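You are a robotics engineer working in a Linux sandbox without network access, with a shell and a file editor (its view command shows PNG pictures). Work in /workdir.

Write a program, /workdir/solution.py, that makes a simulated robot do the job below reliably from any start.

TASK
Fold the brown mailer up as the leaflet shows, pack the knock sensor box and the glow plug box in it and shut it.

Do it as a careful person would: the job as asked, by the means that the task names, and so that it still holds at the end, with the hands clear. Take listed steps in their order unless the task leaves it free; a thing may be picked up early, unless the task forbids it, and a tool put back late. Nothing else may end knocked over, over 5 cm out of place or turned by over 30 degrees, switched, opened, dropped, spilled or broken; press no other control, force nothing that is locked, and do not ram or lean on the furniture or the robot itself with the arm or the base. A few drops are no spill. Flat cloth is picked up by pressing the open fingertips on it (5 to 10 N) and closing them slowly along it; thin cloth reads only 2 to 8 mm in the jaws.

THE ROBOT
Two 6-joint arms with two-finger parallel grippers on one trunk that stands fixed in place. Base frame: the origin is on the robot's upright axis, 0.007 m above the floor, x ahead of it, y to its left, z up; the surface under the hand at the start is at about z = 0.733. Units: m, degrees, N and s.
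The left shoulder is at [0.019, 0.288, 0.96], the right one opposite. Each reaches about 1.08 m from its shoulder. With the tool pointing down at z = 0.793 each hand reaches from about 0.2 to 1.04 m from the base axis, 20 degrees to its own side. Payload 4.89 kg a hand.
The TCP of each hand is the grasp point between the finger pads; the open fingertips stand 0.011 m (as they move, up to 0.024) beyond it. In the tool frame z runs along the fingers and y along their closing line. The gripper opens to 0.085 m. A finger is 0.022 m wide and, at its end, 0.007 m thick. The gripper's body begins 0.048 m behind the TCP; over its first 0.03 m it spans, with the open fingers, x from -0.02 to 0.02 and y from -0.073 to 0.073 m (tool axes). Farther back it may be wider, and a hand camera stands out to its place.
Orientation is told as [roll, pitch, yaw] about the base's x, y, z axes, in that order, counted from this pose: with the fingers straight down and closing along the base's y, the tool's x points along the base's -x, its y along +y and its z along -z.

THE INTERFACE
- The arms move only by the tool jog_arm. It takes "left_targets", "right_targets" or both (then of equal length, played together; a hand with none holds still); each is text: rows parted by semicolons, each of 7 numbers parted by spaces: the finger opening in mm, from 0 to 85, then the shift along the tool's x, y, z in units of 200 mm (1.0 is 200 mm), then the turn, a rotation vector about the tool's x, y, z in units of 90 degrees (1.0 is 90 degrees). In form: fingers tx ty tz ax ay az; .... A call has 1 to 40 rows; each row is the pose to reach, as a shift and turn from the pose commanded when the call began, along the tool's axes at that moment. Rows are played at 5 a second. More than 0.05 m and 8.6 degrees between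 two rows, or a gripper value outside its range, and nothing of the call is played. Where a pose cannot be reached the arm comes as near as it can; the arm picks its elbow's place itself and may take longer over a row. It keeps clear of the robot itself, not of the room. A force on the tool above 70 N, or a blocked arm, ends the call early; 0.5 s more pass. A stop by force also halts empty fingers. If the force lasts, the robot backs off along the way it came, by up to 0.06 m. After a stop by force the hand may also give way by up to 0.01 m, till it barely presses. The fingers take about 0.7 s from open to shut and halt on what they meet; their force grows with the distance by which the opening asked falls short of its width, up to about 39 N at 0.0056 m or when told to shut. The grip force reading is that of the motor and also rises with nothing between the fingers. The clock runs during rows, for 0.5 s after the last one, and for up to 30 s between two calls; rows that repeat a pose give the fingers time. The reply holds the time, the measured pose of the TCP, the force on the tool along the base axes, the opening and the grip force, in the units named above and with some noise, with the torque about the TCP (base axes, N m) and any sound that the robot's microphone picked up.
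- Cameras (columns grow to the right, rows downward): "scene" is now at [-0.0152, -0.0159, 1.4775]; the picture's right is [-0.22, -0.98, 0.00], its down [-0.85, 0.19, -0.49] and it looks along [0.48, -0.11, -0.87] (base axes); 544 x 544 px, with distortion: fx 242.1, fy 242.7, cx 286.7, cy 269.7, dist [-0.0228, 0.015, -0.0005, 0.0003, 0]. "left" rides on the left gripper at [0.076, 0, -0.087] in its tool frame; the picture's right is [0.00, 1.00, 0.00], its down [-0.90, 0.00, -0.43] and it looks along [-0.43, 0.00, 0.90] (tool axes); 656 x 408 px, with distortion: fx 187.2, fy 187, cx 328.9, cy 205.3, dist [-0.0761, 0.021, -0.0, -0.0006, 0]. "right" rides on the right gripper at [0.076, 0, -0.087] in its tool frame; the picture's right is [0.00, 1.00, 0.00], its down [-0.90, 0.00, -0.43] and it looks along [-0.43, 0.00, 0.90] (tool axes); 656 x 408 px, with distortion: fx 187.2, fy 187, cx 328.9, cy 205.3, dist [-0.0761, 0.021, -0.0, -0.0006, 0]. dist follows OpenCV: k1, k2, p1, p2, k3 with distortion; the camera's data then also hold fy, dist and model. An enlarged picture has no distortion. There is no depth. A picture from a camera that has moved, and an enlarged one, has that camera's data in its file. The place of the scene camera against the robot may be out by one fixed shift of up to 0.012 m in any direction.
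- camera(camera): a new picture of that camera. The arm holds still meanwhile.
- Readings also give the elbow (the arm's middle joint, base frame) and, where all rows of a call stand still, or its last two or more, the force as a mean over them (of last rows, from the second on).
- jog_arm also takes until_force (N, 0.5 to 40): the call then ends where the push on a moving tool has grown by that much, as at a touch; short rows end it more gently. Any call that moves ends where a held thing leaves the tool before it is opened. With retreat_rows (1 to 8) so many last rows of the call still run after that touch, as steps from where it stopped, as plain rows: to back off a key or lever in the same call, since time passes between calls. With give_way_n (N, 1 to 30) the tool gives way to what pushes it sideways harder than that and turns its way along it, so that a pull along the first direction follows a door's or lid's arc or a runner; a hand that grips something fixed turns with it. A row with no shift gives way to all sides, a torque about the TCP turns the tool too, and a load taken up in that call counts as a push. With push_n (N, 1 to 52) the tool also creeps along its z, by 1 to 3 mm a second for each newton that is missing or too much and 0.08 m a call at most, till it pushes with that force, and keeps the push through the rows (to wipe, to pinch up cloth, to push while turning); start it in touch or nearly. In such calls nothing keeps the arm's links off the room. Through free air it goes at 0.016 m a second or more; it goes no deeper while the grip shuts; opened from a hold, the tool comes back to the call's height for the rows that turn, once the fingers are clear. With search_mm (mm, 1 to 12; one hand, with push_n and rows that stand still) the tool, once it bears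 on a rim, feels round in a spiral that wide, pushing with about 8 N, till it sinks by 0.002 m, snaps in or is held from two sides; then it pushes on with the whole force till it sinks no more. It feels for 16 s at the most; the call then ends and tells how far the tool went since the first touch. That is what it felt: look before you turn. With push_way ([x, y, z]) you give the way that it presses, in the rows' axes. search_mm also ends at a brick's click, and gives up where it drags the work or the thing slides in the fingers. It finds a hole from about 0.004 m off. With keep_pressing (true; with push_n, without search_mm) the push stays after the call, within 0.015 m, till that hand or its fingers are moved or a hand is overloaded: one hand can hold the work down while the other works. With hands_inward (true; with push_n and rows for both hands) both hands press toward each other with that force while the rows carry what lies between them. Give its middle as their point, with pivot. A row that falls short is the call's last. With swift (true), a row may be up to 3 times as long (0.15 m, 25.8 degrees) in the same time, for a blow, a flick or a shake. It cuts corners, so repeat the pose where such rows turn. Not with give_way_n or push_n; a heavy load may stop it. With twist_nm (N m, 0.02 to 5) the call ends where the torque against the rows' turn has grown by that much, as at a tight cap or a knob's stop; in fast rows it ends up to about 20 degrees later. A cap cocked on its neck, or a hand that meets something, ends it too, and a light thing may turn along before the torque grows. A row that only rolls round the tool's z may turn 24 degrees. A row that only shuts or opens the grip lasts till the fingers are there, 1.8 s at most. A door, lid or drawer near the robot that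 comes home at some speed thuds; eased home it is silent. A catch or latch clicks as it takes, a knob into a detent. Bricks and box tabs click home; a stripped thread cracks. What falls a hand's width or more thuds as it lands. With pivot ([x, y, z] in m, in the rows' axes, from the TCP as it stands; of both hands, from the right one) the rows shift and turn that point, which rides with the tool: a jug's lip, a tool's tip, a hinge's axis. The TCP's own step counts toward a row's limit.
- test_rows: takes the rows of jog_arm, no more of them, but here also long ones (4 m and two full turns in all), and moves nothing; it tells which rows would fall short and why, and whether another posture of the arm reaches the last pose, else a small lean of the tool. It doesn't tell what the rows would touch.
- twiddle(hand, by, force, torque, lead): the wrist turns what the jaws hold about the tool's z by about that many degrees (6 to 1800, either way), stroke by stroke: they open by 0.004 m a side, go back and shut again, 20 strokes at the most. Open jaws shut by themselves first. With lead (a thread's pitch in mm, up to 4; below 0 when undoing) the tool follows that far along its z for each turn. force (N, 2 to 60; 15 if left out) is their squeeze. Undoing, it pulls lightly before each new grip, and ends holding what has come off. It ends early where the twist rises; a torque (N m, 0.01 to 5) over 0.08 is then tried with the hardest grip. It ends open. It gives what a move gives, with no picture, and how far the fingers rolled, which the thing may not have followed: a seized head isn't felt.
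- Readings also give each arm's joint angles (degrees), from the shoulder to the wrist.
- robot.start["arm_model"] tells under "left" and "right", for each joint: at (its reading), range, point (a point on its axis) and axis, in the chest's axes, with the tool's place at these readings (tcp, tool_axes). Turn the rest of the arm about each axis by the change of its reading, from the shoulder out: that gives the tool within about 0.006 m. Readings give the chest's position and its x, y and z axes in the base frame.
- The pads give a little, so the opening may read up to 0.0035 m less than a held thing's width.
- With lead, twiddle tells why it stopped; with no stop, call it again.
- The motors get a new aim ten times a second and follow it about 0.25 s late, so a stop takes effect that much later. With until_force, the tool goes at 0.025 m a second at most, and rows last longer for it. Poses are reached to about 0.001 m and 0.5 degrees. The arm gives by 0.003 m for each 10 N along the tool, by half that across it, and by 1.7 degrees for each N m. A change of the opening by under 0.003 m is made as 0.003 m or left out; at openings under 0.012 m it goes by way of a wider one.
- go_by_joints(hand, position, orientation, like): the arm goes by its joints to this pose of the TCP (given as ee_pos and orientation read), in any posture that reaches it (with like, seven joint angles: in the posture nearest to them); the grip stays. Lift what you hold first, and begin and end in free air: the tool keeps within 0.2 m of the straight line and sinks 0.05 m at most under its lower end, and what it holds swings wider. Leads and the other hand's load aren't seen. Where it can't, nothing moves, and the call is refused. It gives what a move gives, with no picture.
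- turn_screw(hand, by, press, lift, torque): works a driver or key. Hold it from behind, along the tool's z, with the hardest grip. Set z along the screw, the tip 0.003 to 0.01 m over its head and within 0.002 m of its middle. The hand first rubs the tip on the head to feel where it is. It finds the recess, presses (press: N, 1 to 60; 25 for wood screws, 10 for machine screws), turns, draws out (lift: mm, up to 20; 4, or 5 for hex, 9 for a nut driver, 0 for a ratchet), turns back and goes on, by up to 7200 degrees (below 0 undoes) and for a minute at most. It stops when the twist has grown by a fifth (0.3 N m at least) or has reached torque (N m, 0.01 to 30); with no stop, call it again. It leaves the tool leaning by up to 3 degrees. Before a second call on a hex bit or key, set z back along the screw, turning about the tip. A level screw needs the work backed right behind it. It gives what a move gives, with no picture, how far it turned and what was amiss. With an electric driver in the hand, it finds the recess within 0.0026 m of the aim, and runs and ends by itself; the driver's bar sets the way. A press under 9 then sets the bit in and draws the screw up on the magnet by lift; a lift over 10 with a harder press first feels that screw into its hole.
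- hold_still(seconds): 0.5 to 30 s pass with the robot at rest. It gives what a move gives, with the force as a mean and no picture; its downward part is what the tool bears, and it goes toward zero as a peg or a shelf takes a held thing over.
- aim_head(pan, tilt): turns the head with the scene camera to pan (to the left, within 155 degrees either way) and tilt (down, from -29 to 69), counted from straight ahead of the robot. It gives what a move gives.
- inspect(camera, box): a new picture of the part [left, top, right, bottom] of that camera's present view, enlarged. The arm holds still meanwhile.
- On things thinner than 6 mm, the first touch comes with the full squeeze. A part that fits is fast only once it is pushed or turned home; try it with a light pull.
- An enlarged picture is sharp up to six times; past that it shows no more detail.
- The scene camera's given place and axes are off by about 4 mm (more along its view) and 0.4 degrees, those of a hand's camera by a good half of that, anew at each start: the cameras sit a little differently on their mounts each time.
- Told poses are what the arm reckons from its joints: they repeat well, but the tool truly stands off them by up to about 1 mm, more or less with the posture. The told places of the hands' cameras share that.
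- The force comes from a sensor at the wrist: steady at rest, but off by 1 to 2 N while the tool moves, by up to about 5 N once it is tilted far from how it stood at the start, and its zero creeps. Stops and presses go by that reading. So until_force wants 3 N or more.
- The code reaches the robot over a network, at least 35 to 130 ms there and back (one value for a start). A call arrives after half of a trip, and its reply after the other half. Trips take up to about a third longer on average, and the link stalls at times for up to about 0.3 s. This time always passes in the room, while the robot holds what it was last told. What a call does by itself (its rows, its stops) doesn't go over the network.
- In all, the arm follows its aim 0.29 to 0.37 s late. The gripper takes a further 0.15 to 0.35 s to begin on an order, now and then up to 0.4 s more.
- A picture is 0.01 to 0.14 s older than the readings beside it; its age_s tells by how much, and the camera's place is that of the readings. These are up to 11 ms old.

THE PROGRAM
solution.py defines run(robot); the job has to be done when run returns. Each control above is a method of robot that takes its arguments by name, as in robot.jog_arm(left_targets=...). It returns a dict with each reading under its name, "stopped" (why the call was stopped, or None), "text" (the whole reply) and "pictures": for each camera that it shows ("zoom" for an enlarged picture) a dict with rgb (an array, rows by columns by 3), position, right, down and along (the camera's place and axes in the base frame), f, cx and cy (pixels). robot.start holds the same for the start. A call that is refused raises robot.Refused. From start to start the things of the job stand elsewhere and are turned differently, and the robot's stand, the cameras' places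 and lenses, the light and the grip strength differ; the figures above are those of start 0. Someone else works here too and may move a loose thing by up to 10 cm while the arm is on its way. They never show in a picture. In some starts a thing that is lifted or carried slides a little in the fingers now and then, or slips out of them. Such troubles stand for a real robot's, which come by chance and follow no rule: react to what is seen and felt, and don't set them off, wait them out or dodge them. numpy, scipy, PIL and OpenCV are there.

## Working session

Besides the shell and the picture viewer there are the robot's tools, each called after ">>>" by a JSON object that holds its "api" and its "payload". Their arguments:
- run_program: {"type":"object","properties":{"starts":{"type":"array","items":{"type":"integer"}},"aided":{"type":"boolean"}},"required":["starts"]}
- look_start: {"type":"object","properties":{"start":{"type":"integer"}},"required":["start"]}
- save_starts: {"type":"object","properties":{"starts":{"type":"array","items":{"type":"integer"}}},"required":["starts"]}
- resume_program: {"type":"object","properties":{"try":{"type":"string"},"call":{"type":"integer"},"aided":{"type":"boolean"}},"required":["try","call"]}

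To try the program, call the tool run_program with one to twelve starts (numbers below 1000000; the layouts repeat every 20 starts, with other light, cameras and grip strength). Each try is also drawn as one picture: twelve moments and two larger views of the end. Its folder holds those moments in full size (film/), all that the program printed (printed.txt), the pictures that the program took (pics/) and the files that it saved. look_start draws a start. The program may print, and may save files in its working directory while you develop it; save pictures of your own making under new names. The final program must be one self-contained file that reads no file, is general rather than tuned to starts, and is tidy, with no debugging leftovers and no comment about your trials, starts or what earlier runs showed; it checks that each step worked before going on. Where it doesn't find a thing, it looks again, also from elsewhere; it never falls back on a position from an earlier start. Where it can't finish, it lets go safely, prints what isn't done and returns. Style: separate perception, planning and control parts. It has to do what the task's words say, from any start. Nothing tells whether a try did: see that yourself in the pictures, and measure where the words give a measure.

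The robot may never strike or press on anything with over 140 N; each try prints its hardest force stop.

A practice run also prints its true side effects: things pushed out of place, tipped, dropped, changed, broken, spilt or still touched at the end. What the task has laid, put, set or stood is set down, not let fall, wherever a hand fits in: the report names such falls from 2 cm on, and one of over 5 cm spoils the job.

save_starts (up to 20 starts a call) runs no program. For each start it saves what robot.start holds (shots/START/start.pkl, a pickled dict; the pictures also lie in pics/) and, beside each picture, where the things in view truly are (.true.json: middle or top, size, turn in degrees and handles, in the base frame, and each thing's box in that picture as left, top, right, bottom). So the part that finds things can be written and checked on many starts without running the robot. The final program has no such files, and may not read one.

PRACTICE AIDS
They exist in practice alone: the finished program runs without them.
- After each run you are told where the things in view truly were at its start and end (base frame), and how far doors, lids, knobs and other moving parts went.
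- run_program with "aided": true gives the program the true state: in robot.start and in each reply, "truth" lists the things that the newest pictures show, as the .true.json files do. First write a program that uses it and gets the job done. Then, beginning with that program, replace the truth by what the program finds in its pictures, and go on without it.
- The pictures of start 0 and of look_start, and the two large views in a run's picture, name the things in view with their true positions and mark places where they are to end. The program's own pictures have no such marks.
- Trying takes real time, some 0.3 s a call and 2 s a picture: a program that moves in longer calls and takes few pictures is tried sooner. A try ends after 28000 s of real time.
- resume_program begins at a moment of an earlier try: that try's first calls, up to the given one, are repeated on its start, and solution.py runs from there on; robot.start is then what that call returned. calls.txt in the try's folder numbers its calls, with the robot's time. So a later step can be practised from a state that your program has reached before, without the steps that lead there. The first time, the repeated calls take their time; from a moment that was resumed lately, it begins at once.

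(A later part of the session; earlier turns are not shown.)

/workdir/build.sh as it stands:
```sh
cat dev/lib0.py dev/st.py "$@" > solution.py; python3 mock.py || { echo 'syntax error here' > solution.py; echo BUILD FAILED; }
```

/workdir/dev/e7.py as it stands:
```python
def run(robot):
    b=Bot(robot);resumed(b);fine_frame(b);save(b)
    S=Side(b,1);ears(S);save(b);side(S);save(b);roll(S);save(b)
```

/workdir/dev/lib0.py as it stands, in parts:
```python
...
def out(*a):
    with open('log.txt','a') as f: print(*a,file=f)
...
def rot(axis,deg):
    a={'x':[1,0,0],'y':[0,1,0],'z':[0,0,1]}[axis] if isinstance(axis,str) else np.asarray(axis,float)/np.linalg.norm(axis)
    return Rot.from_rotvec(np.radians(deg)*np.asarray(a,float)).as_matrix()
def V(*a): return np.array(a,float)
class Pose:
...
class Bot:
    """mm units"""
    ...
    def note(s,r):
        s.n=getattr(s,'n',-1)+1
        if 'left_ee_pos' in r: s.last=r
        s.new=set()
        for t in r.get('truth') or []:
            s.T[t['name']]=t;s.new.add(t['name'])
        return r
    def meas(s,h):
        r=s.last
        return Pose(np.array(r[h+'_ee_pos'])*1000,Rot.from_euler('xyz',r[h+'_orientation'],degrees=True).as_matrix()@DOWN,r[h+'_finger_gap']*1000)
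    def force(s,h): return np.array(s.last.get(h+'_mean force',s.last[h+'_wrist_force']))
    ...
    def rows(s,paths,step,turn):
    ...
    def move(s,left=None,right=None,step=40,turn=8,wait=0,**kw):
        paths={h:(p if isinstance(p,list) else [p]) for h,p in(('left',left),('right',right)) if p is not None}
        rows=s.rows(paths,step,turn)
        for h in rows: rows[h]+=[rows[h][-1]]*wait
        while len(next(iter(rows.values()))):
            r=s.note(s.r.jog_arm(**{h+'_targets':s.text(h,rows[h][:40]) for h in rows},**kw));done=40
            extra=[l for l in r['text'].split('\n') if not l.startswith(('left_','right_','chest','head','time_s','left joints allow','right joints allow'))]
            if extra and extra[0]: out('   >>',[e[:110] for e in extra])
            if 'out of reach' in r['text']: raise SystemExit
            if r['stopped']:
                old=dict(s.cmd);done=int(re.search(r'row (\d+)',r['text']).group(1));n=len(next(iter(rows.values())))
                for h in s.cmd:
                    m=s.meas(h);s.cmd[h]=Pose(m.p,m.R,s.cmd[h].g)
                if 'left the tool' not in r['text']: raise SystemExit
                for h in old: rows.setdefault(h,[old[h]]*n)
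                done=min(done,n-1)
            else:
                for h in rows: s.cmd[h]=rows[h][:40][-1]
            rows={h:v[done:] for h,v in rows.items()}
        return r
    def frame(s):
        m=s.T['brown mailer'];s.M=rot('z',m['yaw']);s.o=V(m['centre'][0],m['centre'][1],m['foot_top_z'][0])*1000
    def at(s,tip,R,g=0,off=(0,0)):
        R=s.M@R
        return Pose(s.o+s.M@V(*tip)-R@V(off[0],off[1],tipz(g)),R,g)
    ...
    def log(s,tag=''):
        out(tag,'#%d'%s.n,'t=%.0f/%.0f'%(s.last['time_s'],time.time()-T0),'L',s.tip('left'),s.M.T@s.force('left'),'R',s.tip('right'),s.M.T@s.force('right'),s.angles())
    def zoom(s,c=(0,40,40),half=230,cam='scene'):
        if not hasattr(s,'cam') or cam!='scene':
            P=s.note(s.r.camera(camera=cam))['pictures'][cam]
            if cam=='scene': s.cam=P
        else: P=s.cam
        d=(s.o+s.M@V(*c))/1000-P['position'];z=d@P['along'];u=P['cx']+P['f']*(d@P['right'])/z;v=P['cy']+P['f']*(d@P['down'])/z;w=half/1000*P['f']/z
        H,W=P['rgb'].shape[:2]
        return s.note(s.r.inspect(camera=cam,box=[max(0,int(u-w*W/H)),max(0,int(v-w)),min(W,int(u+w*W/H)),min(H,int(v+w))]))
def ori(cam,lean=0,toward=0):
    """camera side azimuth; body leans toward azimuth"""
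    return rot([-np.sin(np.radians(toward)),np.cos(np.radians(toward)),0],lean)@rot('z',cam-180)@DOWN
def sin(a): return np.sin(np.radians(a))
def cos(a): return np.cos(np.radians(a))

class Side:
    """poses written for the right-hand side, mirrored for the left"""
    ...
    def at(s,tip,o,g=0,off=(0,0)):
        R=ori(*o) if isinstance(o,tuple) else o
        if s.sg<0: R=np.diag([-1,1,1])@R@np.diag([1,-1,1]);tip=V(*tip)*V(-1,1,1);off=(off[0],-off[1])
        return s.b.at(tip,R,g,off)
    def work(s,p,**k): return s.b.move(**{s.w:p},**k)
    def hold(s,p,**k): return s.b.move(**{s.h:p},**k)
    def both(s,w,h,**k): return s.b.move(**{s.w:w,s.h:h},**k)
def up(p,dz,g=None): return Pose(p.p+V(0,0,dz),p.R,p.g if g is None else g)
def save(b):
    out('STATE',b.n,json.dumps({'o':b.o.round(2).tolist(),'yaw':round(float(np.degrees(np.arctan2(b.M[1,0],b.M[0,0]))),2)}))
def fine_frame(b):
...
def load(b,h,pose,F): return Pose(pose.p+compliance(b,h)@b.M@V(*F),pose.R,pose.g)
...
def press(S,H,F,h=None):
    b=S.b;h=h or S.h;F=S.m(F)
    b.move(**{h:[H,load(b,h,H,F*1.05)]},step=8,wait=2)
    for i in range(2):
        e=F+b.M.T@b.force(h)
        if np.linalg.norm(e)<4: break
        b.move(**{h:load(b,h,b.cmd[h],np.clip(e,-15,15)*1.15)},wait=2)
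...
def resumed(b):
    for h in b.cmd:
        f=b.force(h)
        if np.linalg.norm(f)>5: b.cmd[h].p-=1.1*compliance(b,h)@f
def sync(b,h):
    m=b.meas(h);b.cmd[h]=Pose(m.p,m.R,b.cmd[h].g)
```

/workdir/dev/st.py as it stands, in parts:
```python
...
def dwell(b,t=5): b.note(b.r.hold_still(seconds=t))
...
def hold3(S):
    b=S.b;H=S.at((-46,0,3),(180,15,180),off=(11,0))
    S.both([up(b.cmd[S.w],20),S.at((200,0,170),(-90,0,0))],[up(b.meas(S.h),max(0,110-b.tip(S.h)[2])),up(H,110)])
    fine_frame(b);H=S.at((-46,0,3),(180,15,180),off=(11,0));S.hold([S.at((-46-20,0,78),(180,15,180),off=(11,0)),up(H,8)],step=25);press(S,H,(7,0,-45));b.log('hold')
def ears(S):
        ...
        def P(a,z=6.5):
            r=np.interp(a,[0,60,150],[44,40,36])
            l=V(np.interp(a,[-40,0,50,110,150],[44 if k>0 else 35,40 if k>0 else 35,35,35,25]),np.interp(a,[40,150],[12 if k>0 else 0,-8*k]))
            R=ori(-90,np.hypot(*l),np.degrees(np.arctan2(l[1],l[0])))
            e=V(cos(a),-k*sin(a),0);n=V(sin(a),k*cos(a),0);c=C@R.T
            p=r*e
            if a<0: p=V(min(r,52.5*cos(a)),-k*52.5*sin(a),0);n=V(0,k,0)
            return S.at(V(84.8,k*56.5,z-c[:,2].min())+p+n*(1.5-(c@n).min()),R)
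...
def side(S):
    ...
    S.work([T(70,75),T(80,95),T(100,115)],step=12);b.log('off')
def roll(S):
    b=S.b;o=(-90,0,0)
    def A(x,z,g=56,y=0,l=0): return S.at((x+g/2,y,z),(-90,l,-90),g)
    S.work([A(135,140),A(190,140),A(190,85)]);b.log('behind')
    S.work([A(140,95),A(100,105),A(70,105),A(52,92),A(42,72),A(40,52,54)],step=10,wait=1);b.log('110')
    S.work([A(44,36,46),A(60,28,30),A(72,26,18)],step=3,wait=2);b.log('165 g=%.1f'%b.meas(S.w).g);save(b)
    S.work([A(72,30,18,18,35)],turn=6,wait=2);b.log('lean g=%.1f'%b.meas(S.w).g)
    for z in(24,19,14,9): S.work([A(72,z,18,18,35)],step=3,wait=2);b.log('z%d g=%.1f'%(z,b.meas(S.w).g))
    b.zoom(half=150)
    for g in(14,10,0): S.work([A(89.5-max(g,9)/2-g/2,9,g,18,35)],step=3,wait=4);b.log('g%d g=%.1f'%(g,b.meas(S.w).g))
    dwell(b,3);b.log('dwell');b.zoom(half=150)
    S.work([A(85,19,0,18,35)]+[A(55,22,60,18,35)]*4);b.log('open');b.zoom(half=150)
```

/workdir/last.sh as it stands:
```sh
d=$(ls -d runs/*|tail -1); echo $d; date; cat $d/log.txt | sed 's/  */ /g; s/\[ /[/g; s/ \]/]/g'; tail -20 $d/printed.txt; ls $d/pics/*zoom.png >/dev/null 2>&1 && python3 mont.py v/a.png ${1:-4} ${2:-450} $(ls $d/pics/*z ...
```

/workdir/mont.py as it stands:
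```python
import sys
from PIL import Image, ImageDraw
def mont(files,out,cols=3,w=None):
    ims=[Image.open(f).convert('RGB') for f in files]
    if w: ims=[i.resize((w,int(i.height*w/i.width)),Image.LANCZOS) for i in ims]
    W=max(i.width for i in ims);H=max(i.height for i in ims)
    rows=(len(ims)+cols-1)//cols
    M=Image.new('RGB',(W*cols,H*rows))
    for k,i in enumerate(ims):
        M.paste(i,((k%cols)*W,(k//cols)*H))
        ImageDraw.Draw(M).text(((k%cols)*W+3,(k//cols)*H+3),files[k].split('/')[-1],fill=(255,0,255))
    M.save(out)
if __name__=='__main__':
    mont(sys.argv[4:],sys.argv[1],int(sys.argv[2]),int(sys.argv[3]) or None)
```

View /workdir/v/a.png

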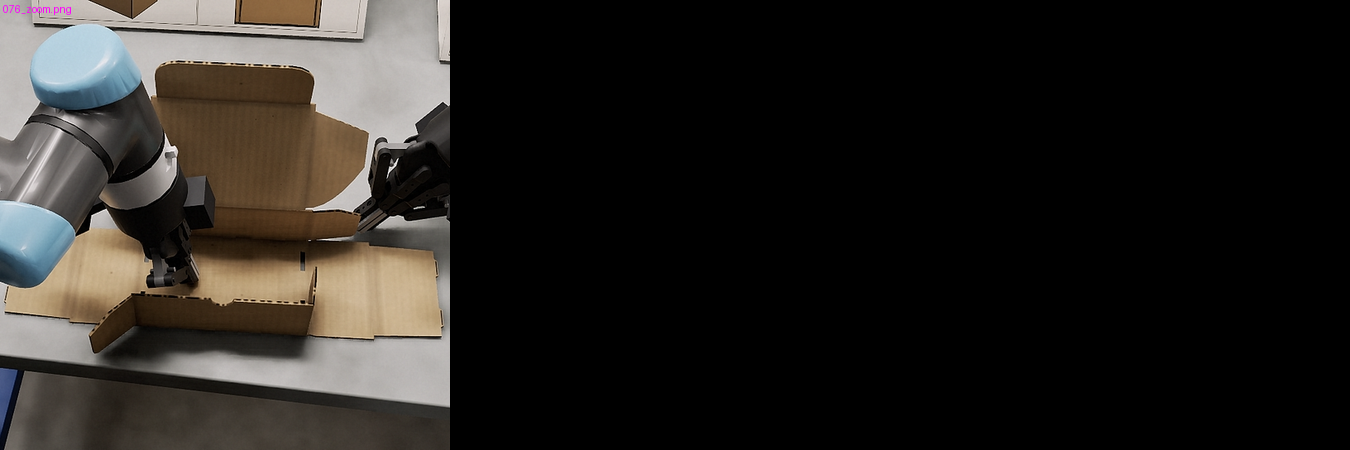

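```bash
cd /workdir && sed -i 's/r=np.interp(a,\[0,60,150\],\[44,40,36\])/r=np.interp(a,[10,60,150],[47,40,36])/; s/p=V(min(r,52.5\*cos(a)),/p=V(52.5*cos(a)-5.5,/; s/\[12 if k>0 else 0,-8\*k\]/[6 if k>0 else 0,-8*k]/' dev/st.py && sh build.sh dev/e7.py
```

```text
mock ok 74
```

>>> {"api": "resume_program", "payload": {"try": "028_start9", "call": 44, "aided": true}}

```text
start 9: the program ran to its end; ended at 221 s after 46 calls; force stops 0; side effects: return box is still touched; return box right roll is still touched; return box right inner is still touched; picture: runs/030_start9/film.png
truly, at the start (base frame, m): brown mailer middle [0.519, 0.032, 0.732], turned -81.0 degrees; knock sensor box middle [0.517, -0.268, 0.739], turned 13.0 degrees; brown mailer inside top [0.523, 0.033, 0.733], turned -81.0 degrees; glow plug box middle [0.469, 0.327, 0.741], turned 121.0 degrees; brown mailer right inner wall middle [0.547, -0.155, 0.732], turned to 0.0 degrees (shut 90.0, open 0.0); brown mailer right wall top middle [0.542, -0.121, 0.732], turned to 0.0 degrees (shut 90.0, open 0.0); brown mailer left lid wing middle [0.676, 0.158, 0.732], turned to 0.0 degrees (shut 90.0, open 0.0); brown mailer right back ear middle [0.621, -0.064, 0.732], turned to 0.0 degrees (shut 90.0, open 0.0); brown mailer right outer wall middle [0.537, -0.087, 0.732], turned to -0.0 degrees (shut 90.0, open 0.0); brown mailer left back ear middle [0.588, 0.154, 0.732], turned to 0.0 degrees (shut 90.0, open 0.0); brown mailer right lid wing middle [0.707, -0.041, 0.732], turned to 0.0 degrees (shut 90.0, open 0.0); brown mailer right front ear middle [0.45, -0.09, 0.732], turned to -0.0 degrees (shut 90.0, open 0.0); brown mailer left inner wall middle [0.49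, 0.219, 0.732], turned to 0.0 degrees (shut 90.0, open 0.0); brown mailer left wall top middle [0.495, 0.185, 0.732], turned to 0.0 degrees (shut 90.0, open 0.0); leaflet middle [0.922, 0.088, 0.863], turned -89.0 degrees; brown mailer lid middle [0.691, 0.058, 0.732], turned to -0.0 degrees (shut 90.0, open 0.0)
truly, at the end (base frame, m): brown mailer middle [0.461, 0.023, 0.732], turned -88.0 degrees; knock sensor box middle [0.517, -0.268, 0.739], turned 13.0 degrees; brown mailer inside top [0.465, 0.023, 0.733], turned -88.0 degrees; glow plug box middle [0.469, 0.327, 0.741], turned 121.0 degrees; brown mailer right outer wall middle [0.464, -0.066, 0.764], turned to 88.1 degrees (shut 90.0, open 0.0); brown mailer right inner wall middle [0.464, -0.047, 0.773], turned to 106.3 degrees (shut 90.0, open 0.0); brown mailer right wall top middle [0.464, -0.065, 0.797], turned to 46.2 degrees (shut 90.0, open 0.0); brown mailer right back ear middle [0.499, -0.06, 0.764], turned to 89.2 degrees (shut 90.0, open 0.0); brown mailer right front ear middle [0.432, -0.063, 0.763], turned to 89.3 degrees (shut 90.0, open 0.0); brown mailer front wall middle [0.403, 0.021, 0.763], turned to 87.7 degrees (shut 90.0, open 0.0); brown mailer back wall middle [0.52, 0.026, 0.763], turned to 84.3 degrees (shut 90.0, open 0.0); brown mailer left outer wall middle [0.456, 0.143, 0.732], turned to 0.0 degrees (shut 90.0, open 0.0); brown mailer left front ear middle [0.381, 0.123, 0.761], turned to -44.3 degrees (shut 90.0, open 0.0); brown mailer left back ear middle [0.532, 0.13, 0.76], turned to -42.1 degrees (shut 90.0, open 0.0); brown mailer left wall top middle [0.454, 0.178, 0.732], turned to 0.4 degrees (shut 90.0, open 0.0); brown mailer right lid wing middle [0.564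, -0.073, 0.836], turned to -1.2 degrees (shut 90.0, open 0.0)
truly, parts that move: brown mailer right inner wall turns from 90 (shut) to 0 (open) degrees: 0 at the start, 0 to 128.4 on the way, 106.3 at the end; brown mailer right wall top turns from 90 (shut) to 0 (open) degrees: 0 at the start, -3.5 to 60.4 on the way, 46.2 at the end; brown mailer left lid wing turns from 90 (shut) to 0 (open) degrees: 0 at the start, 0 to 0 on the way, 0 at the end; brown mailer right back ear turns from 90 (shut) to 0 (open) degrees: 0 at the start, -42.1 to 149.4 on the way, 89.2 at the end; brown mailer right outer wall turns from 90 (shut) to 0 (open) degrees: -0 at the start, -0 to 90.4 on the way, 88.1 at the end; brown mailer left back ear turns from 90 (shut) to 0 (open) degrees: 0 at the start, -42.1 to 0 on the way, -42.1 at the end; brown mailer right lid wing turns from 90 (shut) to 0 (open) degrees: 0 at the start, -1.2 to 0 on the way, -1.2 at the end; brown mailer right front ear turns from 90 (shut) to 0 (open) degrees: -0 at the start, -44.3 to 145.1 on the way, 89.3 at the end
```

```bash
cd /workdir && sh last.sh 3 450
```

```text
runs/030_start9
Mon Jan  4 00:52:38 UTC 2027
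STATE 0 {"o": [458.52, 23.71, 730.0], "yaw": -88.35}
behind ear #1 L(-35.3 0.3 5.3)F(-7 -2 45) R(107.4 -115.9 9.9) bw=90 fw=90 lbe=-42 lfe=-44 l=-35 rbe=-42 rfe=-44 rlw=-1 yaw=-88
0 #2 R(132.0 -68.0 10.1)F(1 -0 -0) rfe=2
50 #3 R(121.6 -31.6 10.3)F(1 -1 -1) rfe=49
100 #4 R(88.1 -15.7 10.5)F(2 -0 -1) rfe=95
150 #6 R(61.5 -25.3 10.2)F(1 1 0) rfe=145 yaw=-89
off #7 R(165.4 -27.2 90.5) fw=89 rfe=84
behind ear #8 R(107.8 118.8 11.4)F(1 -0 0)
0 #9 R(132.1 70.6 11.8)F(1 0 -0) rbe=-2
50 #10 R(120.4 33.5 10.7)F(2 1 -0) rbe=48
100 #11 R(88.0 17.7 10.1)F(2 0 -0) rbe=96
150 #13 R(60.2 27.7 9.7)F(2 -1 0) bw=86 rbe=149
off #14 R(164.5 28.2 90.4) bw=84 rbe=87
STATE 14 {"o": [458.52, 23.71, 730.0], "yaw": -88.35}
edge #17 R(230.3 0.9 0.6)F(9 0 5)
lifted #18 R(175.5 0.9 62.5)F(2 0 5) riw=76 rwt=9
off #19 R(181.7 0.8 77.3) riw=36 rwt=-0
grip 2.7 #22 R(157.5 0.9 33.3)F(9 1 1) riw=78 row=2 rwt=11
50 #23 R(131.5 0.9 84.3)F(4 -1 3) riw=37 row=51 rwt=2
90 #25 R(88.6 1.1 99.7)F(2 0 4) rbe=90 rfe=90 riw=4 row=90 rwt=-3
off #27 R(134.7 0.7 129.8) rbe=87 rfe=84 riw=28 row=48 rwt=1
STATE 28 {"o": [458.52, 23.71, 730.0], "yaw": -88.35}
behind #29 R(218.0 0.3 84.8)
110 #30 R(66.9 1.0 51.5)F(-0 -1 2) fw=88 rbe=90 rfe=90 riw=102 row=90 rwt=12
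 >> ['stopped in row 14 (right hand): the held thing left the tool; the commanded pose is now the measured one']
165 g=21.7 #32 L(-35.0 0.5 5.3)F(-4 -2 50) R(79.7 -0.2 26.5)F(1 2 -1) riw=126 rwt=34
STATE 32 {"o": [458.52, 23.71, 730.0], "yaw": -88.35}
 >> ['stopped in row 7 (right hand): the held thing left the tool; the commanded pose is now the measured one']
lean g=16.7 #34 L(-35.2 2.2 5.3)F(-8 1 50) R(81.4 15.6 30.6)F(3 -6 1) rwt=41 y=2 yaw=-88
z24 g=16.7 #35 R(81.3 17.1 26.9)F(5 -0 7) rwt=43
z19 g=16.7 #36 R(81.4 17.6 21.3)F(5 1 7) riw=125 rwt=45
z14 g=16.7 #37 R(81.4 17.3 17.7)F(5 0 8) rwt=47
z9 g=16.7 #38 L(-35.2 2.1 5.3)F(-5 1 51) R(81.5 17.1 16.6)F(5 -1 19) riw=124 rwt=48
g14 g=14.8 #40 R(82.6 16.9 16.0)F(3 -2 18) riw=121 rwt=52
g10 g=10.6 #41 R(84.7 16.9 16.1)F(1 1 16) rwt=56
g0 g=9.1 #42 R(85.3 17.3 15.9)F(5 -2 19) rwt=59
dwell #43 riw=119 rwt=60
open #45 R(85.0 17.0 22.2) riw=106 row=88 rwt=46
STATE 46 {"o": [458.52, 23.71, 730.0], "yaw": -88.35}
```

View /workdir/v/a.png

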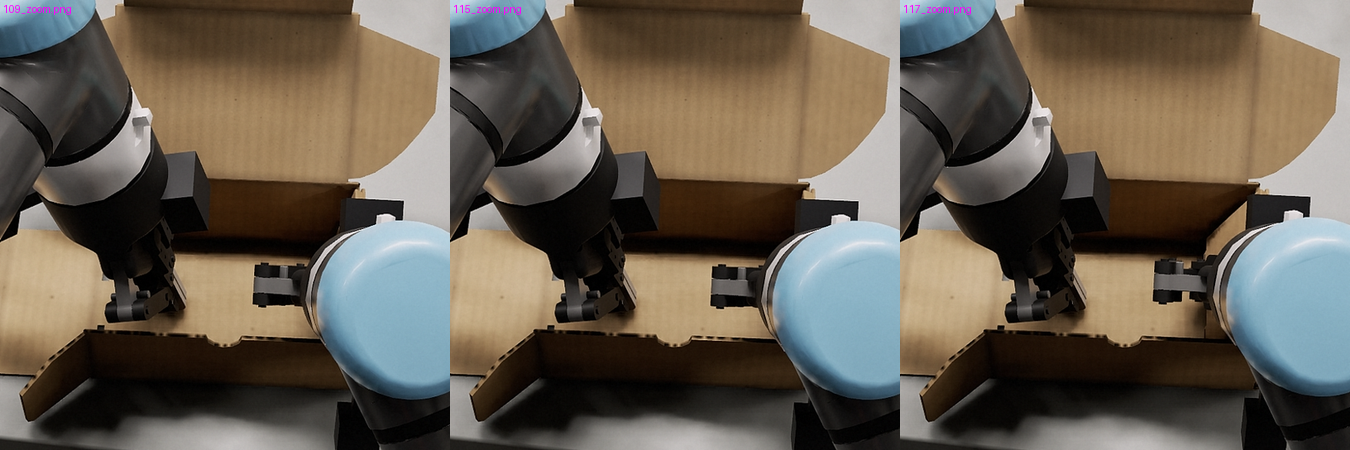

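```bash
cd /workdir && cat > dev/e7.py <<'E'
def run(robot):
    b=Bot(robot);resumed(b);fine_frame(b);save(b)
    S=Side(b,1)
    def A(z,g,x=89.5): return S.at((x-max(g,9)/2,18,z),(-90,35,-90),g)
    def lg(t): b.log('%s g=%.1f/%.0f'%(t,b.meas(S.w).g,b.last['right_gripper_force']))
    for z in(9,4,-1): S.work(A(z,17),step=3,wait=3);lg(z)
    dwell(b,3);lg('dwell')
    for g in(13,10,0,11,0): S.work(A(-1,g),step=3,wait=6);lg(g)
    dwell(b,3);lg('dwell')
    S.work([A(19,0)]+[A(22,60,115)]*4);lg('open');b.zoom(half=150)
E
sh build.sh dev/e7.py
```

```text
mock ok 40
```

>>> {"api": "resume_program", "payload": {"try": "030_start9", "call": 82, "aided": true}}

```text
start 9: the program ran to its end; ended at 235 s after 14 calls; force stops 0; side effects: return box is still touched; picture: runs/031_start9/film.png
truly, at the start (base frame, m): brown mailer middle [0.519, 0.032, 0.732], turned -81.0 degrees; knock sensor box middle [0.517, -0.268, 0.739], turned 13.0 degrees; brown mailer inside top [0.523, 0.033, 0.733], turned -81.0 degrees; glow plug box middle [0.469, 0.327, 0.741], turned 121.0 degrees; brown mailer right inner wall middle [0.547, -0.155, 0.732], turned to 0.0 degrees (shut 90.0, open 0.0); brown mailer right wall top middle [0.542, -0.121, 0.732], turned to 0.0 degrees (shut 90.0, open 0.0); brown mailer left lid wing middle [0.676, 0.158, 0.732], turned to 0.0 degrees (shut 90.0, open 0.0); brown mailer right back ear middle [0.621, -0.064, 0.732], turned to 0.0 degrees (shut 90.0, open 0.0); brown mailer right outer wall middle [0.537, -0.087, 0.732], turned to -0.0 degrees (shut 90.0, open 0.0); brown mailer left back ear middle [0.588, 0.154, 0.732], turned to 0.0 degrees (shut 90.0, open 0.0); brown mailer right lid wing middle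 [0.707, -0.041, 0.732], turned to 0.0 degrees (shut 90.0, open 0.0); brown mailer right front ear middle [0.45, -0.09, 0.732], turned to -0.0 degrees (shut 90.0, open 0.0); brown mailer left inner wall middle [0.49, 0.219, 0.732], turned to 0.0 degrees (shut 90.0, open 0.0); brown mailer left wall top middle [0.495, 0.185, 0.732], turned to 0.0 degrees (shut 90.0, open 0.0); leaflet middle [0.922, 0.088, 0.863], turned -89.0 degrees; brown mailer lid middle [0.691, 0.058, 0.732], turned to -0.0 degrees (shut 90.0, open 0.0)
truly, at the end (base frame, m): brown mailer middle [0.462, 0.023, 0.732], turned -87.0 degrees; knock sensor box middle [0.517, -0.268, 0.739], turned 13.0 degrees; brown mailer inside top [0.466, 0.024, 0.733], turned -87.0 degrees; glow plug box middle [0.469, 0.327, 0.741], turned 121.0 degrees; brown mailer right inner wall middle [0.466, -0.058, 0.764], turned to 85.8 degrees (shut 90.0, open 0.0); brown mailer right outer wall middle [0.466, -0.065, 0.764], turned to 89.6 degrees (shut 90.0, open 0.0); brown mailer right wall top middle [0.466, -0.062, 0.795], turned to 93.6 degrees (shut 90.0, open 0.0); brown mailer right front ear middle [0.434, -0.063, 0.763], turned to 89.5 degrees (shut 90.0, open 0.0); brown mailer front wall middle [0.404, 0.021, 0.763], turned to 88.2 degrees (shut 90.0, open 0.0); brown mailer back wall middle [0.519, 0.026, 0.764], turned to 88.0 degrees (shut 90.0, open 0.0); brown mailer left outer wall middle [0.456, 0.143, 0.732], turned to 0.0 degrees (shut 90.0, open 0.0); brown mailer left front ear middle [0.382, 0.122, 0.761], turned to -44.3 degrees (shut 90.0, open 0.0); brown mailer left back ear middle [0.531, 0.131, 0.761], turned to -42.0 degrees (shut 90.0, open 0.0); brown mailer right lid wing middle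 [0.559, -0.072, 0.839], turned to -1.2 degrees (shut 90.0, open 0.0); brown mailer left wall top middle [0.454, 0.178, 0.732], turned to 0.4 degrees (shut 90.0, open 0.0); brown mailer lid middle [0.554, 0.028, 0.839], turned to -35.3 degrees (shut 90.0, open 0.0)
truly, parts that move: brown mailer right inner wall turns from 90 (shut) to 0 (open) degrees: 0 at the start, 0 to 128.4 on the way, 85.8 at the end; brown mailer right wall top turns from 90 (shut) to 0 (open) degrees: 0 at the start, -3.5 to 94.9 on the way, 93.6 at the end; brown mailer left lid wing turns from 90 (shut) to 0 (open) degrees: 0 at the start, 0 to 0 on the way, 0 at the end; brown mailer right back ear turns from 90 (shut) to 0 (open) degrees: 0 at the start, -42.1 to 149.4 on the way, 89.5 at the end; brown mailer right outer wall turns from 90 (shut) to 0 (open) degrees: -0 at the start, -0 to 90.4 on the way, 89.6 at the end; brown mailer left back ear turns from 90 (shut) to 0 (open) degrees: 0 at the start, -42.1 to 0 on the way, -42 at the end; brown mailer right lid wing turns from 90 (shut) to 0 (open) degrees: 0 at the start, -1.2 to 0 on the way, -1.2 at the end; brown mailer right front ear turns from 90 (shut) to 0 (open) degrees: -0 at the start, -44.3 to 145.1 on the way, 89.5 at the end
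```

```bash
cd /workdir && sh last.sh 3 450; sed -n 74,90p runs/030_start9/calls.txt | tr '\n' ';'
```

```text
runs/031_start9
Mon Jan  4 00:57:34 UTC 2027
STATE 0 {"o": [460.6, 23.4, 730.0], "yaw": -87.64}
9 g=16.7/3 #1 L(-35.4 0.8 5.2)F(-5 2 50) R(81.3 14.5 16.5)F(3 -15 18) bw=84 fw=88 lbe=-42 lfe=-44 rbe=90 rfe=90 riw=122 rlw=-1 row=90 rwt=50 yaw=-87
4 g=17.1/5 #2 R(81.3 14.9 16.2)F(4 -14 30) riw=119 rwt=52
-1 g=17.5/7 #3 R(80.9 14.8 15.5)F(5 -14 42) riw=114 rwt=57
dwell g=17.5/8 #4 R(80.7 15.0 14.5)F(5 -14 41) riw=107 rwt=64
 >> ['heard: click, click', 'stopped in row 7 (right hand): the held thing left the tool; the commanded pose is now the measured one']
13 g=13.7/2 #6 L(-35.6 1.2 5.1)F(-5 4 59) R(82.7 16.6 12.2)F(4 -3 37) bw=88 riw=88 rwt=92 y=1
10 g=12.2/6 #7 R(83.5 16.7 11.9)F(0 -5 37)
0 g=9.5/40 #8 R(85.0 16.7 11.8)F(2 -4 38) riw=87 rwt=93
11 g=11.8/1 #9 R(83.5 16.6 11.4)F(4 -4 38)
0 g=9.5/40 #10 R(85.1 16.8 11.4)F(4 -3 39) riw=86 rwt=95
dwell g=9.5/40 #11
open g=60.4/0 #12 R(84.8 17.6 21.8) rwt=94
74 194.2 s jog_arm;75 198.6 s jog_arm;76 200.2 s jog_arm;77 202.4 s jog_arm;78 203.2 s jog_arm;79 204.7 s jog_arm;80 206.2 s jog_arm;81 207.6 s jog_arm;82 209.1 s jog_arm;83 209.1 s inspect;84 211.4 s jog_arm;85 213.1 s jog_arm;86 215.1 s jog_arm;87 218.7 s hold_still;88 218.8 s inspect;89 221.1 s jog_arm;90 221.1 s inspect;
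```

```bash
cd /workdir; python3 - <<'E'
s=open('dev/st.py').read()
i=s.index('def roll(S)')
s=s[:i]+'''def roll(S):
    b=S.b;b.heard=''
    def A(x,z,g=56,l=0): return S.at((x+g/2,15,z),(-90,l,-90),g)
    def D(g,F): return S.lw(A(89.5-max(g,9)/2-g/2,15,g,35),(0,0,-F))
    def lg(t): b.log('%s g=%.1f/%.0f'%(t,b.meas(S.w).g,b.last[S.w+'_gripper_force']))
    S.work([A(135,140),A(190,140),A(190,85)]);b.log('behind')
    S.work([A(140,95),A(100,105),A(70,105),A(52,92),A(42,72),A(40,52,54)],step=10,wait=1);b.log('110')
    S.work([A(44,36,46),A(60,29,30),A(69,28,21)],step=3,wait=1);lg('160')
    S.work([A(69,30,21,35)],turn=6,wait=1);lg('lean')
    S.work([D(17,0),D(17,45)],step=3,wait=8);lg('press')
    for g in(13,0,17,13,0,17,13,0):
        S.work(D(g,48),wait=8);lg(g)
        if g==0 and 'click' in b.heard: break
    S.work([D(0,-10)]+[A(55,22,60,35)]*4+[A(55,110,60,35),A(55,130,60)]);lg('open')
def unhold(S):
    b=S.b;m=b.meas(S.h);m.g=0;S.hold([up(m,3),Pose(m.p-m.R[:,2]*120,m.R,0)],step=25)
def park(S): return S.at((250,-20,170),(-90,0,0))
def pack(b,name,Y,W,Hh):
    t=b.T[name];c=b.M.T@(V(*t['centre'])*1000-b.o);S=Side(b,1 if c[0]>0 else -1)
    a=(t['yaw']-np.degrees(np.arctan2(b.M[1,0],b.M[0,0])))%180-180
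    def G(z,g): return b.at((c[0],c[1],z),ori(a),g)
    S.both([G(130,W+25)],[park(Side(b,-S.sg))]);S.work([G(40,W+25),G(Hh-8,W+25),G(Hh-8,W-3)],step=20,wait=4);b.log('grip %.1f/%.0f'%(b.meas(S.w).g,b.last[S.w+'_gripper_force']))
    R=ori(0 if a>-90 else -180)
    def P(z,g=W-3): return b.at((0,Y,z),R,g)
    S.work([G(100,W-3),P(100),P(45)],step=30);S.work(P(26),step=6,wait=2);b.log('in')
    S.work([P(26,W+5)]*4+[P(120,W+5)],step=20);b.log('out');out(b.M.T@(V(*b.T[name]['centre'])*1000-b.o),b.T[name]['yaw'])
def hold_rim(S):
    H=S.at((-84,-15,66.5),(180,12,180),off=(-11,0));S.hold([up(H,70),up(H,8)]);press(S,H,(0,0,-25));S.b.log('rim')
def TK(S,e,ph,g=0,r=20,lean=28,X=-30):
    R=rot('x',ph-90)@ori(180,lean,180)
    return S.at((X,58+109.4*cos(e)+r*cos(ph),64.5+109.4*sin(e)+r*sin(ph)),R,g)
def take_tuck(S):
    b=S.b
    S.hold([up(b.cmd[S.h],60),up(TK(S,60,90,85),90),TK(S,60,90,85,r=12)]);b.log('astride')
    S.hold([TK(S,75,90,40),TK(S,90,90,0)],step=10,wait=4);b.log('tuck %.1f'%b.meas(S.h).g)
    S.hold(S.lh(TK(S,90,90,0),(0,0,-15)),wait=2);b.log('press')
def wing(S):
    b=S.b
    C=np.array([(x*u,y*v,z) for x,y,z in((11,6.5,0),(6.5,13,-6)) for u in(-1,1) for v in(-1,1)])
    def P(a,z=125):
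        r=np.interp(a,[0,60,150],[42,40,38])
        l=V(np.interp(a,[0,50,110,150],[30,35,35,35]),np.interp(a,[40,165],[6,-18]))
        R=ori(-90,np.hypot(*l),np.degrees(np.arctan2(l[1],l[0])))
        e=V(cos(a),-sin(a),0);n=V(sin(a),cos(a),0);c=C@R.T
        return S.at(V(77.1,58,z-c[:,2].min())+r*e+n*(1.5-(c@n).min()),R)
    st=P(-20);far=Pose(st.p+b.M@S.m((45,0,0)),st.R,0)
    S.work([S.at((190,20,190),(-45,25,0)),far,st]);b.log('behind wing')
    for A in(30,80,130): S.work([P(a) for a in range(A-40,A+1,10)],step=10,wait=2);b.log(A)
    S.work([P(a) for a in range(140,171,10)]+[S.lw(P(172),(0,4,0))]);dwell(b,6);b.log('170');b.zoom()
    S.work([P(a) for a in range(150,74,-15)]+[Pose(P(75).p+b.M@S.m((70,0,30)),P(75).R,0)]);b.log('off')
def handover(S):
    b=S.b;T=Side(b,-S.sg);G=TK(T,90,90,50)
    T.hold([T.at((-170,58,280),(180,28,180),50),Pose(G.p-G.R[:,2]*70,G.R,50),G,TK(T,90,90,0)],step=25,wait=4);b.log('both %.1f'%b.meas(T.h).g)
    G=TK(S,90,90,50)
    S.both([T.lh(TK(T,90,90,0),(0,0,-15))],[TK(S,90,90,0),G,G,G,Pose(G.p-G.R[:,2]*70,G.R,50),S.at((-190,40,260),(180,28,180),0)]);b.log('over')
    return T
def prefold(S):
    b=S.b
    S.hold([TK(S,90,90)]+[TK(S,e,ph) for e,ph in((80,105),(65,115),(50,125),(35,140))],step=12,turn=6);dwell(b,3);b.log('105');b.zoom()
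    S.hold([TK(S,e,ph) for e,ph in((50,140),(65,140),(80,145),(90,148))],step=12,turn=6,wait=2);b.log('up')
    G=TK(S,80,140,70);S.hold([TK(S,80,140),G,G,G,Pose(G.p-G.R[:,2]*70,G.R,70)]);b.log('off');b.zoom()
def shut(S):
    b=S.b
    def K(e,a,lean,g):
        p=V(0,58-(109.4-a)*cos(e)+1.5*sin(e),64.5+(109.4-a)*sin(e)+1.5*cos(e))
        R=ori(0,lean,90);sgn=np.sign(R[1,1]);return S.at(p,R,g,off=(0,sgn*g/2))
    def T(e,t,a=42,r=38):
        x,y=a+r*cos(t)+1.5*sin(t),r*sin(t)+1.5*(1-cos(t));return K(e,a,e-np.degrees(np.arctan2(y,x)),np.hypot(x,y))
    st=K(128,0,25,85)
    S.work([up(K(100,0,25,85),75),up(st,60),st]);b.log('behind')
    S.work([K(e,a,25,85) for e,a in((115,10),(100,15),(85,20),(70,30))],step=12,wait=1);b.log('70');b.zoom()
    S.work([K(e,a,l,85) for e,a,l in((60,35,25),(50,40,20),(42,42,14))],step=6,wait=1);b.log('42');b.zoom()
    if np.linalg.norm(S.force())>10: raise SystemExit
    S.work([T(42,t) for t in(60,70,80,90,100,108)],step=4,wait=3);b.log('tuck');b.zoom()
    S.work([T(e,108) for e in(36,30,25)],step=4,wait=2);b.log('entered');b.zoom()
    S.work([K(25,42,-15,70),K(22,35,0,70)],step=4,wait=1);b.log('open')
    S.work([K(e,30,0,70) for e in(15,8,3)],step=4,wait=1);b.log('3')
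    S.work(S.lw(K(0,30,0,70),(0,0,-8)),step=2,wait=2);dwell(b,6);b.log('home')
    S.work([up(K(0,30,0,70),z) for z in(5,30,120)],step=15);b.log('off')
'''
open('dev/st.py','w').write(s)
s=open('dev/lib0.py').read()
s=s.replace("        s.new=set()\n","        s.new=set();s.heard=getattr(s,'heard','')+' '.join(l for l in r.get('text','').split('\\n') if l.startswith('heard'))\n")
open('dev/lib0.py','w').write(s)
E
cat > dev/e7.py <<'E'
def run(robot):
    b=Bot(robot);resumed(b);fine_frame(b);save(b)
    R,L=Side(b,1),Side(b,-1)
    R.work([up(b.cmd['right'],100)]);unhold(R);hold3(L);ears(L);side(L);roll(L);unhold(L);save(b)
    R.both(park(R),park(L));b.note(robot.camera(camera='scene'));fine_frame(b);b.zoom();save(b)
    pack(b,'knock sensor box',14,45,18);pack(b,'glow plug box',-25,24,21);R.both(park(R),park(L));b.zoom();save(b)
E
cat > dev/e9.py <<'E'
def run(robot):
    b=Bot(robot);resumed(b);fine_frame(b);save(b)
    R,L=Side(b,1),Side(b,-1)
    hold_rim(L);take_tuck(R);unhold(L);wing(R);save(b);handover(R);wing(L);hold_rim(R);save(b);prefold(L);save(b);shut(R);unhold(R)
    R.both(park(R),park(L));dwell(b,10);b.log('end');b.zoom()
E
sh build.sh dev/e9.py; sh build.sh dev/e7.py; tail -3 runs/031_start9/calls.txt; python3 -c "
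import json;t=json.load(open('shots/9/pics/000_scene.true.json'));t=t if isinstance(t,list) else t['things']
for x in t:
    if 'box' in x['name']: print(x)"
```

```text
mock ok 95
mock ok 135
94 235.0 s jog_arm
95 235.0 s camera
96 235.1 s inspect
{'name': 'knock sensor box', 'centre': [0.517, -0.268, 0.739], 'size': [0.085, 0.045, 0.018], 'yaw': 13.0, 'tilt': 0, 'foot_top_z': [0.73, 0.748], 'box': [375, 254, 398, 279]}
{'name': 'glow plug box', 'centre': [0.469, 0.327, 0.741], 'size': [0.105, 0.024, 0.021], 'yaw': 121.0, 'tilt': 0, 'foot_top_z': [0.73, 0.751], 'box': [187, 254, 220, 274]}
```

>>> {"api": "resume_program", "payload": {"try": "031_start9", "call": 94, "aided": true}}

```text
start 9: the program ran to its end; ended at 304 s after 27 calls; force stops 0; side effects: return box is still touched; picture: runs/032_start9/film.png
truly, at the start (base frame, m): brown mailer middle [0.519, 0.032, 0.732], turned -81.0 degrees; knock sensor box middle [0.517, -0.268, 0.739], turned 13.0 degrees; brown mailer inside top [0.523, 0.033, 0.733], turned -81.0 degrees; glow plug box middle [0.469, 0.327, 0.741], turned 121.0 degrees; brown mailer right inner wall middle [0.547, -0.155, 0.732], turned to 0.0 degrees (shut 90.0, open 0.0); brown mailer right wall top middle [0.542, -0.121, 0.732], turned to 0.0 degrees (shut 90.0, open 0.0); brown mailer left lid wing middle [0.676, 0.158, 0.732], turned to 0.0 degrees (shut 90.0, open 0.0); brown mailer right back ear middle [0.621, -0.064, 0.732], turned to 0.0 degrees (shut 90.0, open 0.0); brown mailer right outer wall middle [0.537, -0.087, 0.732], turned to -0.0 degrees (shut 90.0, open 0.0); brown mailer left back ear middle [0.588, 0.154, 0.732], turned to 0.0 degrees (shut 90.0, open 0.0); brown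 mailer right lid wing middle [0.707, -0.041, 0.732], turned to 0.0 degrees (shut 90.0, open 0.0); brown mailer right front ear middle [0.45, -0.09, 0.732], turned to -0.0 degrees (shut 90.0, open 0.0); brown mailer left inner wall middle [0.49, 0.219, 0.732], turned to 0.0 degrees (shut 90.0, open 0.0); brown mailer left wall top middle [0.495, 0.185, 0.732], turned to 0.0 degrees (shut 90.0, open 0.0); leaflet middle [0.922, 0.088, 0.863], turned -89.0 degrees; brown mailer lid middle [0.691, 0.058, 0.732], turned to -0.0 degrees (shut 90.0, open 0.0)
truly, at the end (base frame, m): brown mailer middle [0.462, 0.024, 0.732], turned -87.0 degrees; knock sensor box middle [0.517, -0.268, 0.739], turned 13.0 degrees; brown mailer inside top [0.466, 0.024, 0.733], turned -87.0 degrees; glow plug box middle [0.469, 0.327, 0.741], turned 121.0 degrees; brown mailer right inner wall middle [0.466, -0.058, 0.764], turned to 85.8 degrees (shut 90.0, open 0.0); brown mailer right outer wall middle [0.466, -0.065, 0.764], turned to 89.6 degrees (shut 90.0, open 0.0); brown mailer right back ear middle [0.498, -0.06, 0.763], turned to 89.5 degrees (shut 90.0, open 0.0); brown mailer right wall top middle [0.466, -0.061, 0.795], turned to 93.5 degrees (shut 90.0, open 0.0); brown mailer left wall top middle [0.454, 0.178, 0.732], turned to -0.1 degrees (shut 90.0, open 0.0); brown mailer left outer wall middle [0.456, 0.144, 0.732], turned to 0.3 degrees (shut 90.0, open 0.0); brown mailer left inner wall middle [0.452, 0.213, 0.732], turned to -0.1 degrees (shut 90.0, open 0.0); brown mailer front wall middle [0.404, 0.021, 0.763], turned to 88.5 degrees (shut 90.0, open 0.0); brown mailer back wall middle [0.519, 0.027, 0.764], turned to 88.3 degrees (shut 90.0, open 0.0); brown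 mailer left back ear middle [0.49, 0.111, 0.763], turned to 88.5 degrees (shut 90.0, open 0.0); brown mailer left front ear middle [0.425, 0.109, 0.763], turned to 84.3 degrees (shut 90.0, open 0.0); brown mailer left lid wing middle [0.548, 0.128, 0.839], turned to 0.0 degrees (shut 90.0, open 0.0)
truly, parts that move: brown mailer right inner wall turns from 90 (shut) to 0 (open) degrees: 0 at the start, 0 to 123.5 on the way, 85.8 at the end; brown mailer right wall top turns from 90 (shut) to 0 (open) degrees: 0 at the start, 0 to 94.9 on the way, 93.5 at the end; brown mailer left lid wing turns from 90 (shut) to 0 (open) degrees: 0 at the start, 0 to 0 on the way, 0 at the end; brown mailer right back ear turns from 90 (shut) to 0 (open) degrees: 0 at the start, 0 to 90 on the way, 89.5 at the end; brown mailer right outer wall turns from 90 (shut) to 0 (open) degrees: -0 at the start, -0 to 90.4 on the way, 89.6 at the end; brown mailer left back ear turns from 90 (shut) to 0 (open) degrees: 0 at the start, -42.1 to 151.9 on the way, 88.5 at the end; brown mailer right lid wing turns from 90 (shut) to 0 (open) degrees: 0 at the start, -1.2 to 0 on the way, -1.2 at the end; brown mailer right front ear turns from 90 (shut) to 0 (open) degrees: -0 at the start, -0 to 90 on the way, 89.5 at the end
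```

```bash
cd /workdir && sh last.sh 3 450
```

```text
runs/032_start9
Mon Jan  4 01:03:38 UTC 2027
STATE 0 {"o": [461.6, 23.4, 730.0], "yaw": -87.16}
hold #5 L(-199.0 6.7 172.8) R(35.5 0.8 5.1)F(6 2 45) bw=88 fw=88 lbe=-42 lfe=-44 l=-35 rbe=90 rfe=90 riw=86 rlw=-1 row=90 rwt=94 tf=40 yaw=-87
behind ear #6 L(-106.6 -114.5 16.0)F(0 -2 -1)
0 #7 L(-131.1 -66.9 14.9)F(0 -2 -0) lfe=4
50 #8 L(-120.3 -30.4 14.2)F(-0 -3 -1) lfe=52
100 #9 L(-87.4 -14.8 14.5)F(-1 -2 -1) lfe=97
150 #11 L(-60.3 -24.1 14.5) lfe=145
off #12 L(-164.4 -22.8 93.5)F(0 -2 -1) lfe=84
behind ear #13 L(-105.6 120.5 11.6)F(-0 -2 -0)
0 #14 L(-130.8 72.3 12.6)F(0 -2 -1) lbe=-3
50 #15 L(-119.5 35.2 12.5) lbe=48
100 #16 L(-86.9 18.7 12.9)F(-1 -1 -1) lbe=99
150 #18 L(-59.4 28.3 12.3)F(-1 -2 -0) lbe=152
off #19 L(-163.6 31.9 92.0)F(1 -2 -1) lbe=88
edge #22 L(-230.7 1.5 3.5)F(-13 -3 0)
lifted #23 L(-174.7 3.3 65.3)
off #24 L(-181.0 4.1 79.7)
grip 0.0 #27 L(-152.9 2.9 35.7)
```

View /workdir/v/a.png

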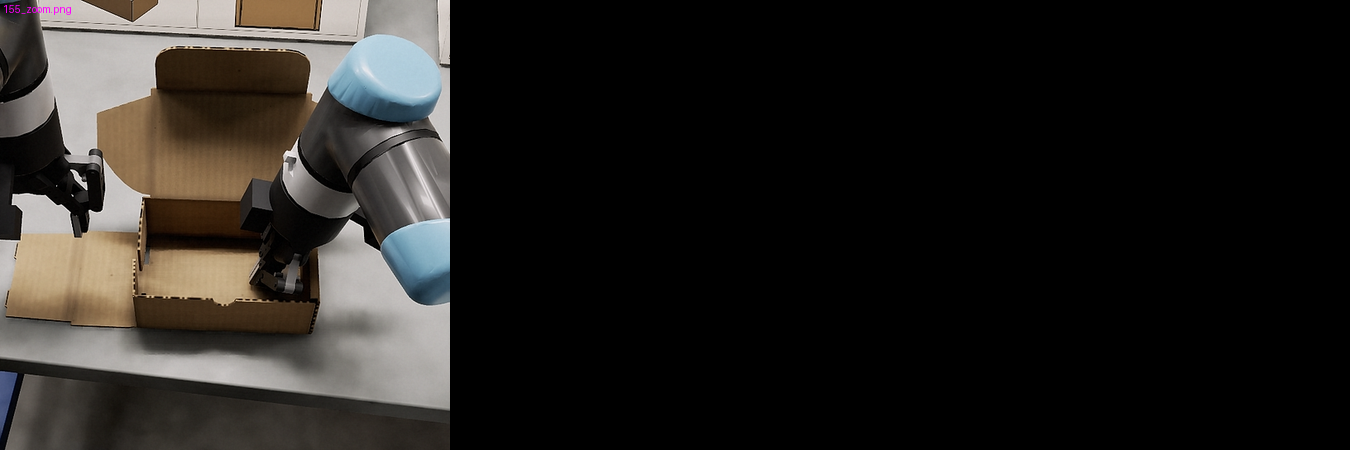

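```bash
cd /workdir; python3 - <<'E'
s=open('dev/lib0.py').read()
s=s.replace("            rows={h:v[done:] for h,v in rows.items()}\n","            rows={h:v[done:] for h,v in rows.items()}\n        for h in s.cmd:\n            if np.linalg.norm(s.force(h))<3.5 and np.linalg.norm(s.meas(h).p-s.cmd[h].p)>2.2: out('   sync',h,s.meas(h).p-s.cmd[h].p);sync(s,h)\n")
open('dev/lib0.py','w').write(s)
E
sed -i 's/R.work(\[up(b.cmd\[.right.\],100)\]);unhold(R);hold3(L);ears(L);//' dev/e7.py; sh build.sh dev/e7.py; sed -n 112,115p runs/032_start9/calls.txt
```

```text
mock ok 95
112 282.9 s hold_still
113 285.3 s jog_arm
114 288.4 s jog_arm
115 289.8 s jog_arm
```

>>> {"api": "resume_program", "payload": {"try": "032_start9", "call": 113, "aided": true}}

```text
start 9: the program ran to its end; ended at 380 s after 41 calls; force stops 0; side effects: none; picture: runs/033_start9/film.png
truly, at the start (base frame, m): brown mailer middle [0.519, 0.032, 0.732], turned -81.0 degrees; knock sensor box middle [0.517, -0.268, 0.739], turned 13.0 degrees; brown mailer inside top [0.523, 0.033, 0.733], turned -81.0 degrees; glow plug box middle [0.469, 0.327, 0.741], turned 121.0 degrees; brown mailer right inner wall middle [0.547, -0.155, 0.732], turned to 0.0 degrees (shut 90.0, open 0.0); brown mailer right wall top middle [0.542, -0.121, 0.732], turned to 0.0 degrees (shut 90.0, open 0.0); brown mailer left lid wing middle [0.676, 0.158, 0.732], turned to 0.0 degrees (shut 90.0, open 0.0); brown mailer right back ear middle [0.621, -0.064, 0.732], turned to 0.0 degrees (shut 90.0, open 0.0); brown mailer right outer wall middle [0.537, -0.087, 0.732], turned to -0.0 degrees (shut 90.0, open 0.0); brown mailer left back ear middle [0.588, 0.154, 0.732], turned to 0.0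 degrees (shut 90.0, open 0.0); brown mailer right lid wing middle [0.707, -0.041, 0.732], turned to 0.0 degrees (shut 90.0, open 0.0); brown mailer right front ear middle [0.45, -0.09, 0.732], turned to -0.0 degrees (shut 90.0, open 0.0); brown mailer left inner wall middle [0.49, 0.219, 0.732], turned to 0.0 degrees (shut 90.0, open 0.0); brown mailer left wall top middle [0.495, 0.185, 0.732], turned to 0.0 degrees (shut 90.0, open 0.0); leaflet middle [0.922, 0.088, 0.863], turned -89.0 degrees; brown mailer lid middle [0.691, 0.058, 0.732], turned to -0.0 degrees (shut 90.0, open 0.0)
truly, at the end (base frame, m): brown mailer middle [0.462, 0.024, 0.732], turned -88.0 degrees; knock sensor box middle [0.475, 0.025, 0.742], turned 92.0 degrees; brown mailer inside top [0.466, 0.024, 0.733], turned -88.0 degrees; glow plug box middle [0.434, 0.022, 0.744], turned 92.0 degrees; brown mailer right lid wing middle [0.555, -0.073, 0.839], turned to -1.1 degrees (shut 90.0, open 0.0); brown mailer left lid wing middle [0.549, 0.127, 0.839], turned to 0.0 degrees (shut 90.0, open 0.0); brown mailer right wall top middle [0.465, -0.061, 0.795], turned to 93.4 degrees (shut 90.0, open 0.0); brown mailer left wall top middle [0.459, 0.109, 0.795], turned to 93.5 degrees (shut 90.0, open 0.0); brown mailer right outer wall middle [0.465, -0.064, 0.764], turned to 89.6 degrees (shut 90.0, open 0.0); brown mailer left outer wall middle [0.459, 0.113, 0.764], turned to 89.6 degrees (shut 90.0, open 0.0); brown mailer left front ear middle [0.428, 0.108, 0.762], turned to 89.5 degrees (shut 90.0, open 0.0); brown mailer right inner wall middle [0.464, -0.057, 0.764], turned to 85.9 degrees (shut 90.0, open 0.0); brown mailer left inner wall middle [0.459, 0.105, 0.764], turned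 to 85.9 degrees (shut 90.0, open 0.0); brown mailer left back ear middle [0.491, 0.11, 0.762], turned to 89.5 degrees (shut 90.0, open 0.0); caliper pad middle [0.499, -0.449, 0.778], turned -92.0 degrees; brown mailer lid middle [0.552, 0.027, 0.839], turned to -36.2 degrees (shut 90.0, open 0.0)
truly, parts that move: brown mailer right inner wall turns from 90 (shut) to 0 (open) degrees: 0 at the start, 0 to 85.9 on the way, 85.9 at the end; brown mailer right wall top turns from 90 (shut) to 0 (open) degrees: 0 at the start, 0 to 93.6 on the way, 93.4 at the end; brown mailer left lid wing turns from 90 (shut) to 0 (open) degrees: 0 at the start, 0 to 0 on the way, 0 at the end; brown mailer right back ear turns from 90 (shut) to 0 (open) degrees: 0 at the start, 0 to 0 on the way, 0 at the end; brown mailer right outer wall turns from 90 (shut) to 0 (open) degrees: -0 at the start, -0 to 89.6 on the way, 89.6 at the end; brown mailer left back ear turns from 90 (shut) to 0 (open) degrees: 0 at the start, -42 to 151.9 on the way, 89.5 at the end; brown mailer right lid wing turns from 90 (shut) to 0 (open) degrees: 0 at the start, -1.2 to 0 on the way, -1.1 at the end; brown mailer right front ear turns from 90 (shut) to 0 (open) degrees: -0 at the start, -0 to 89.5 on the way, 89.5 at the end
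```

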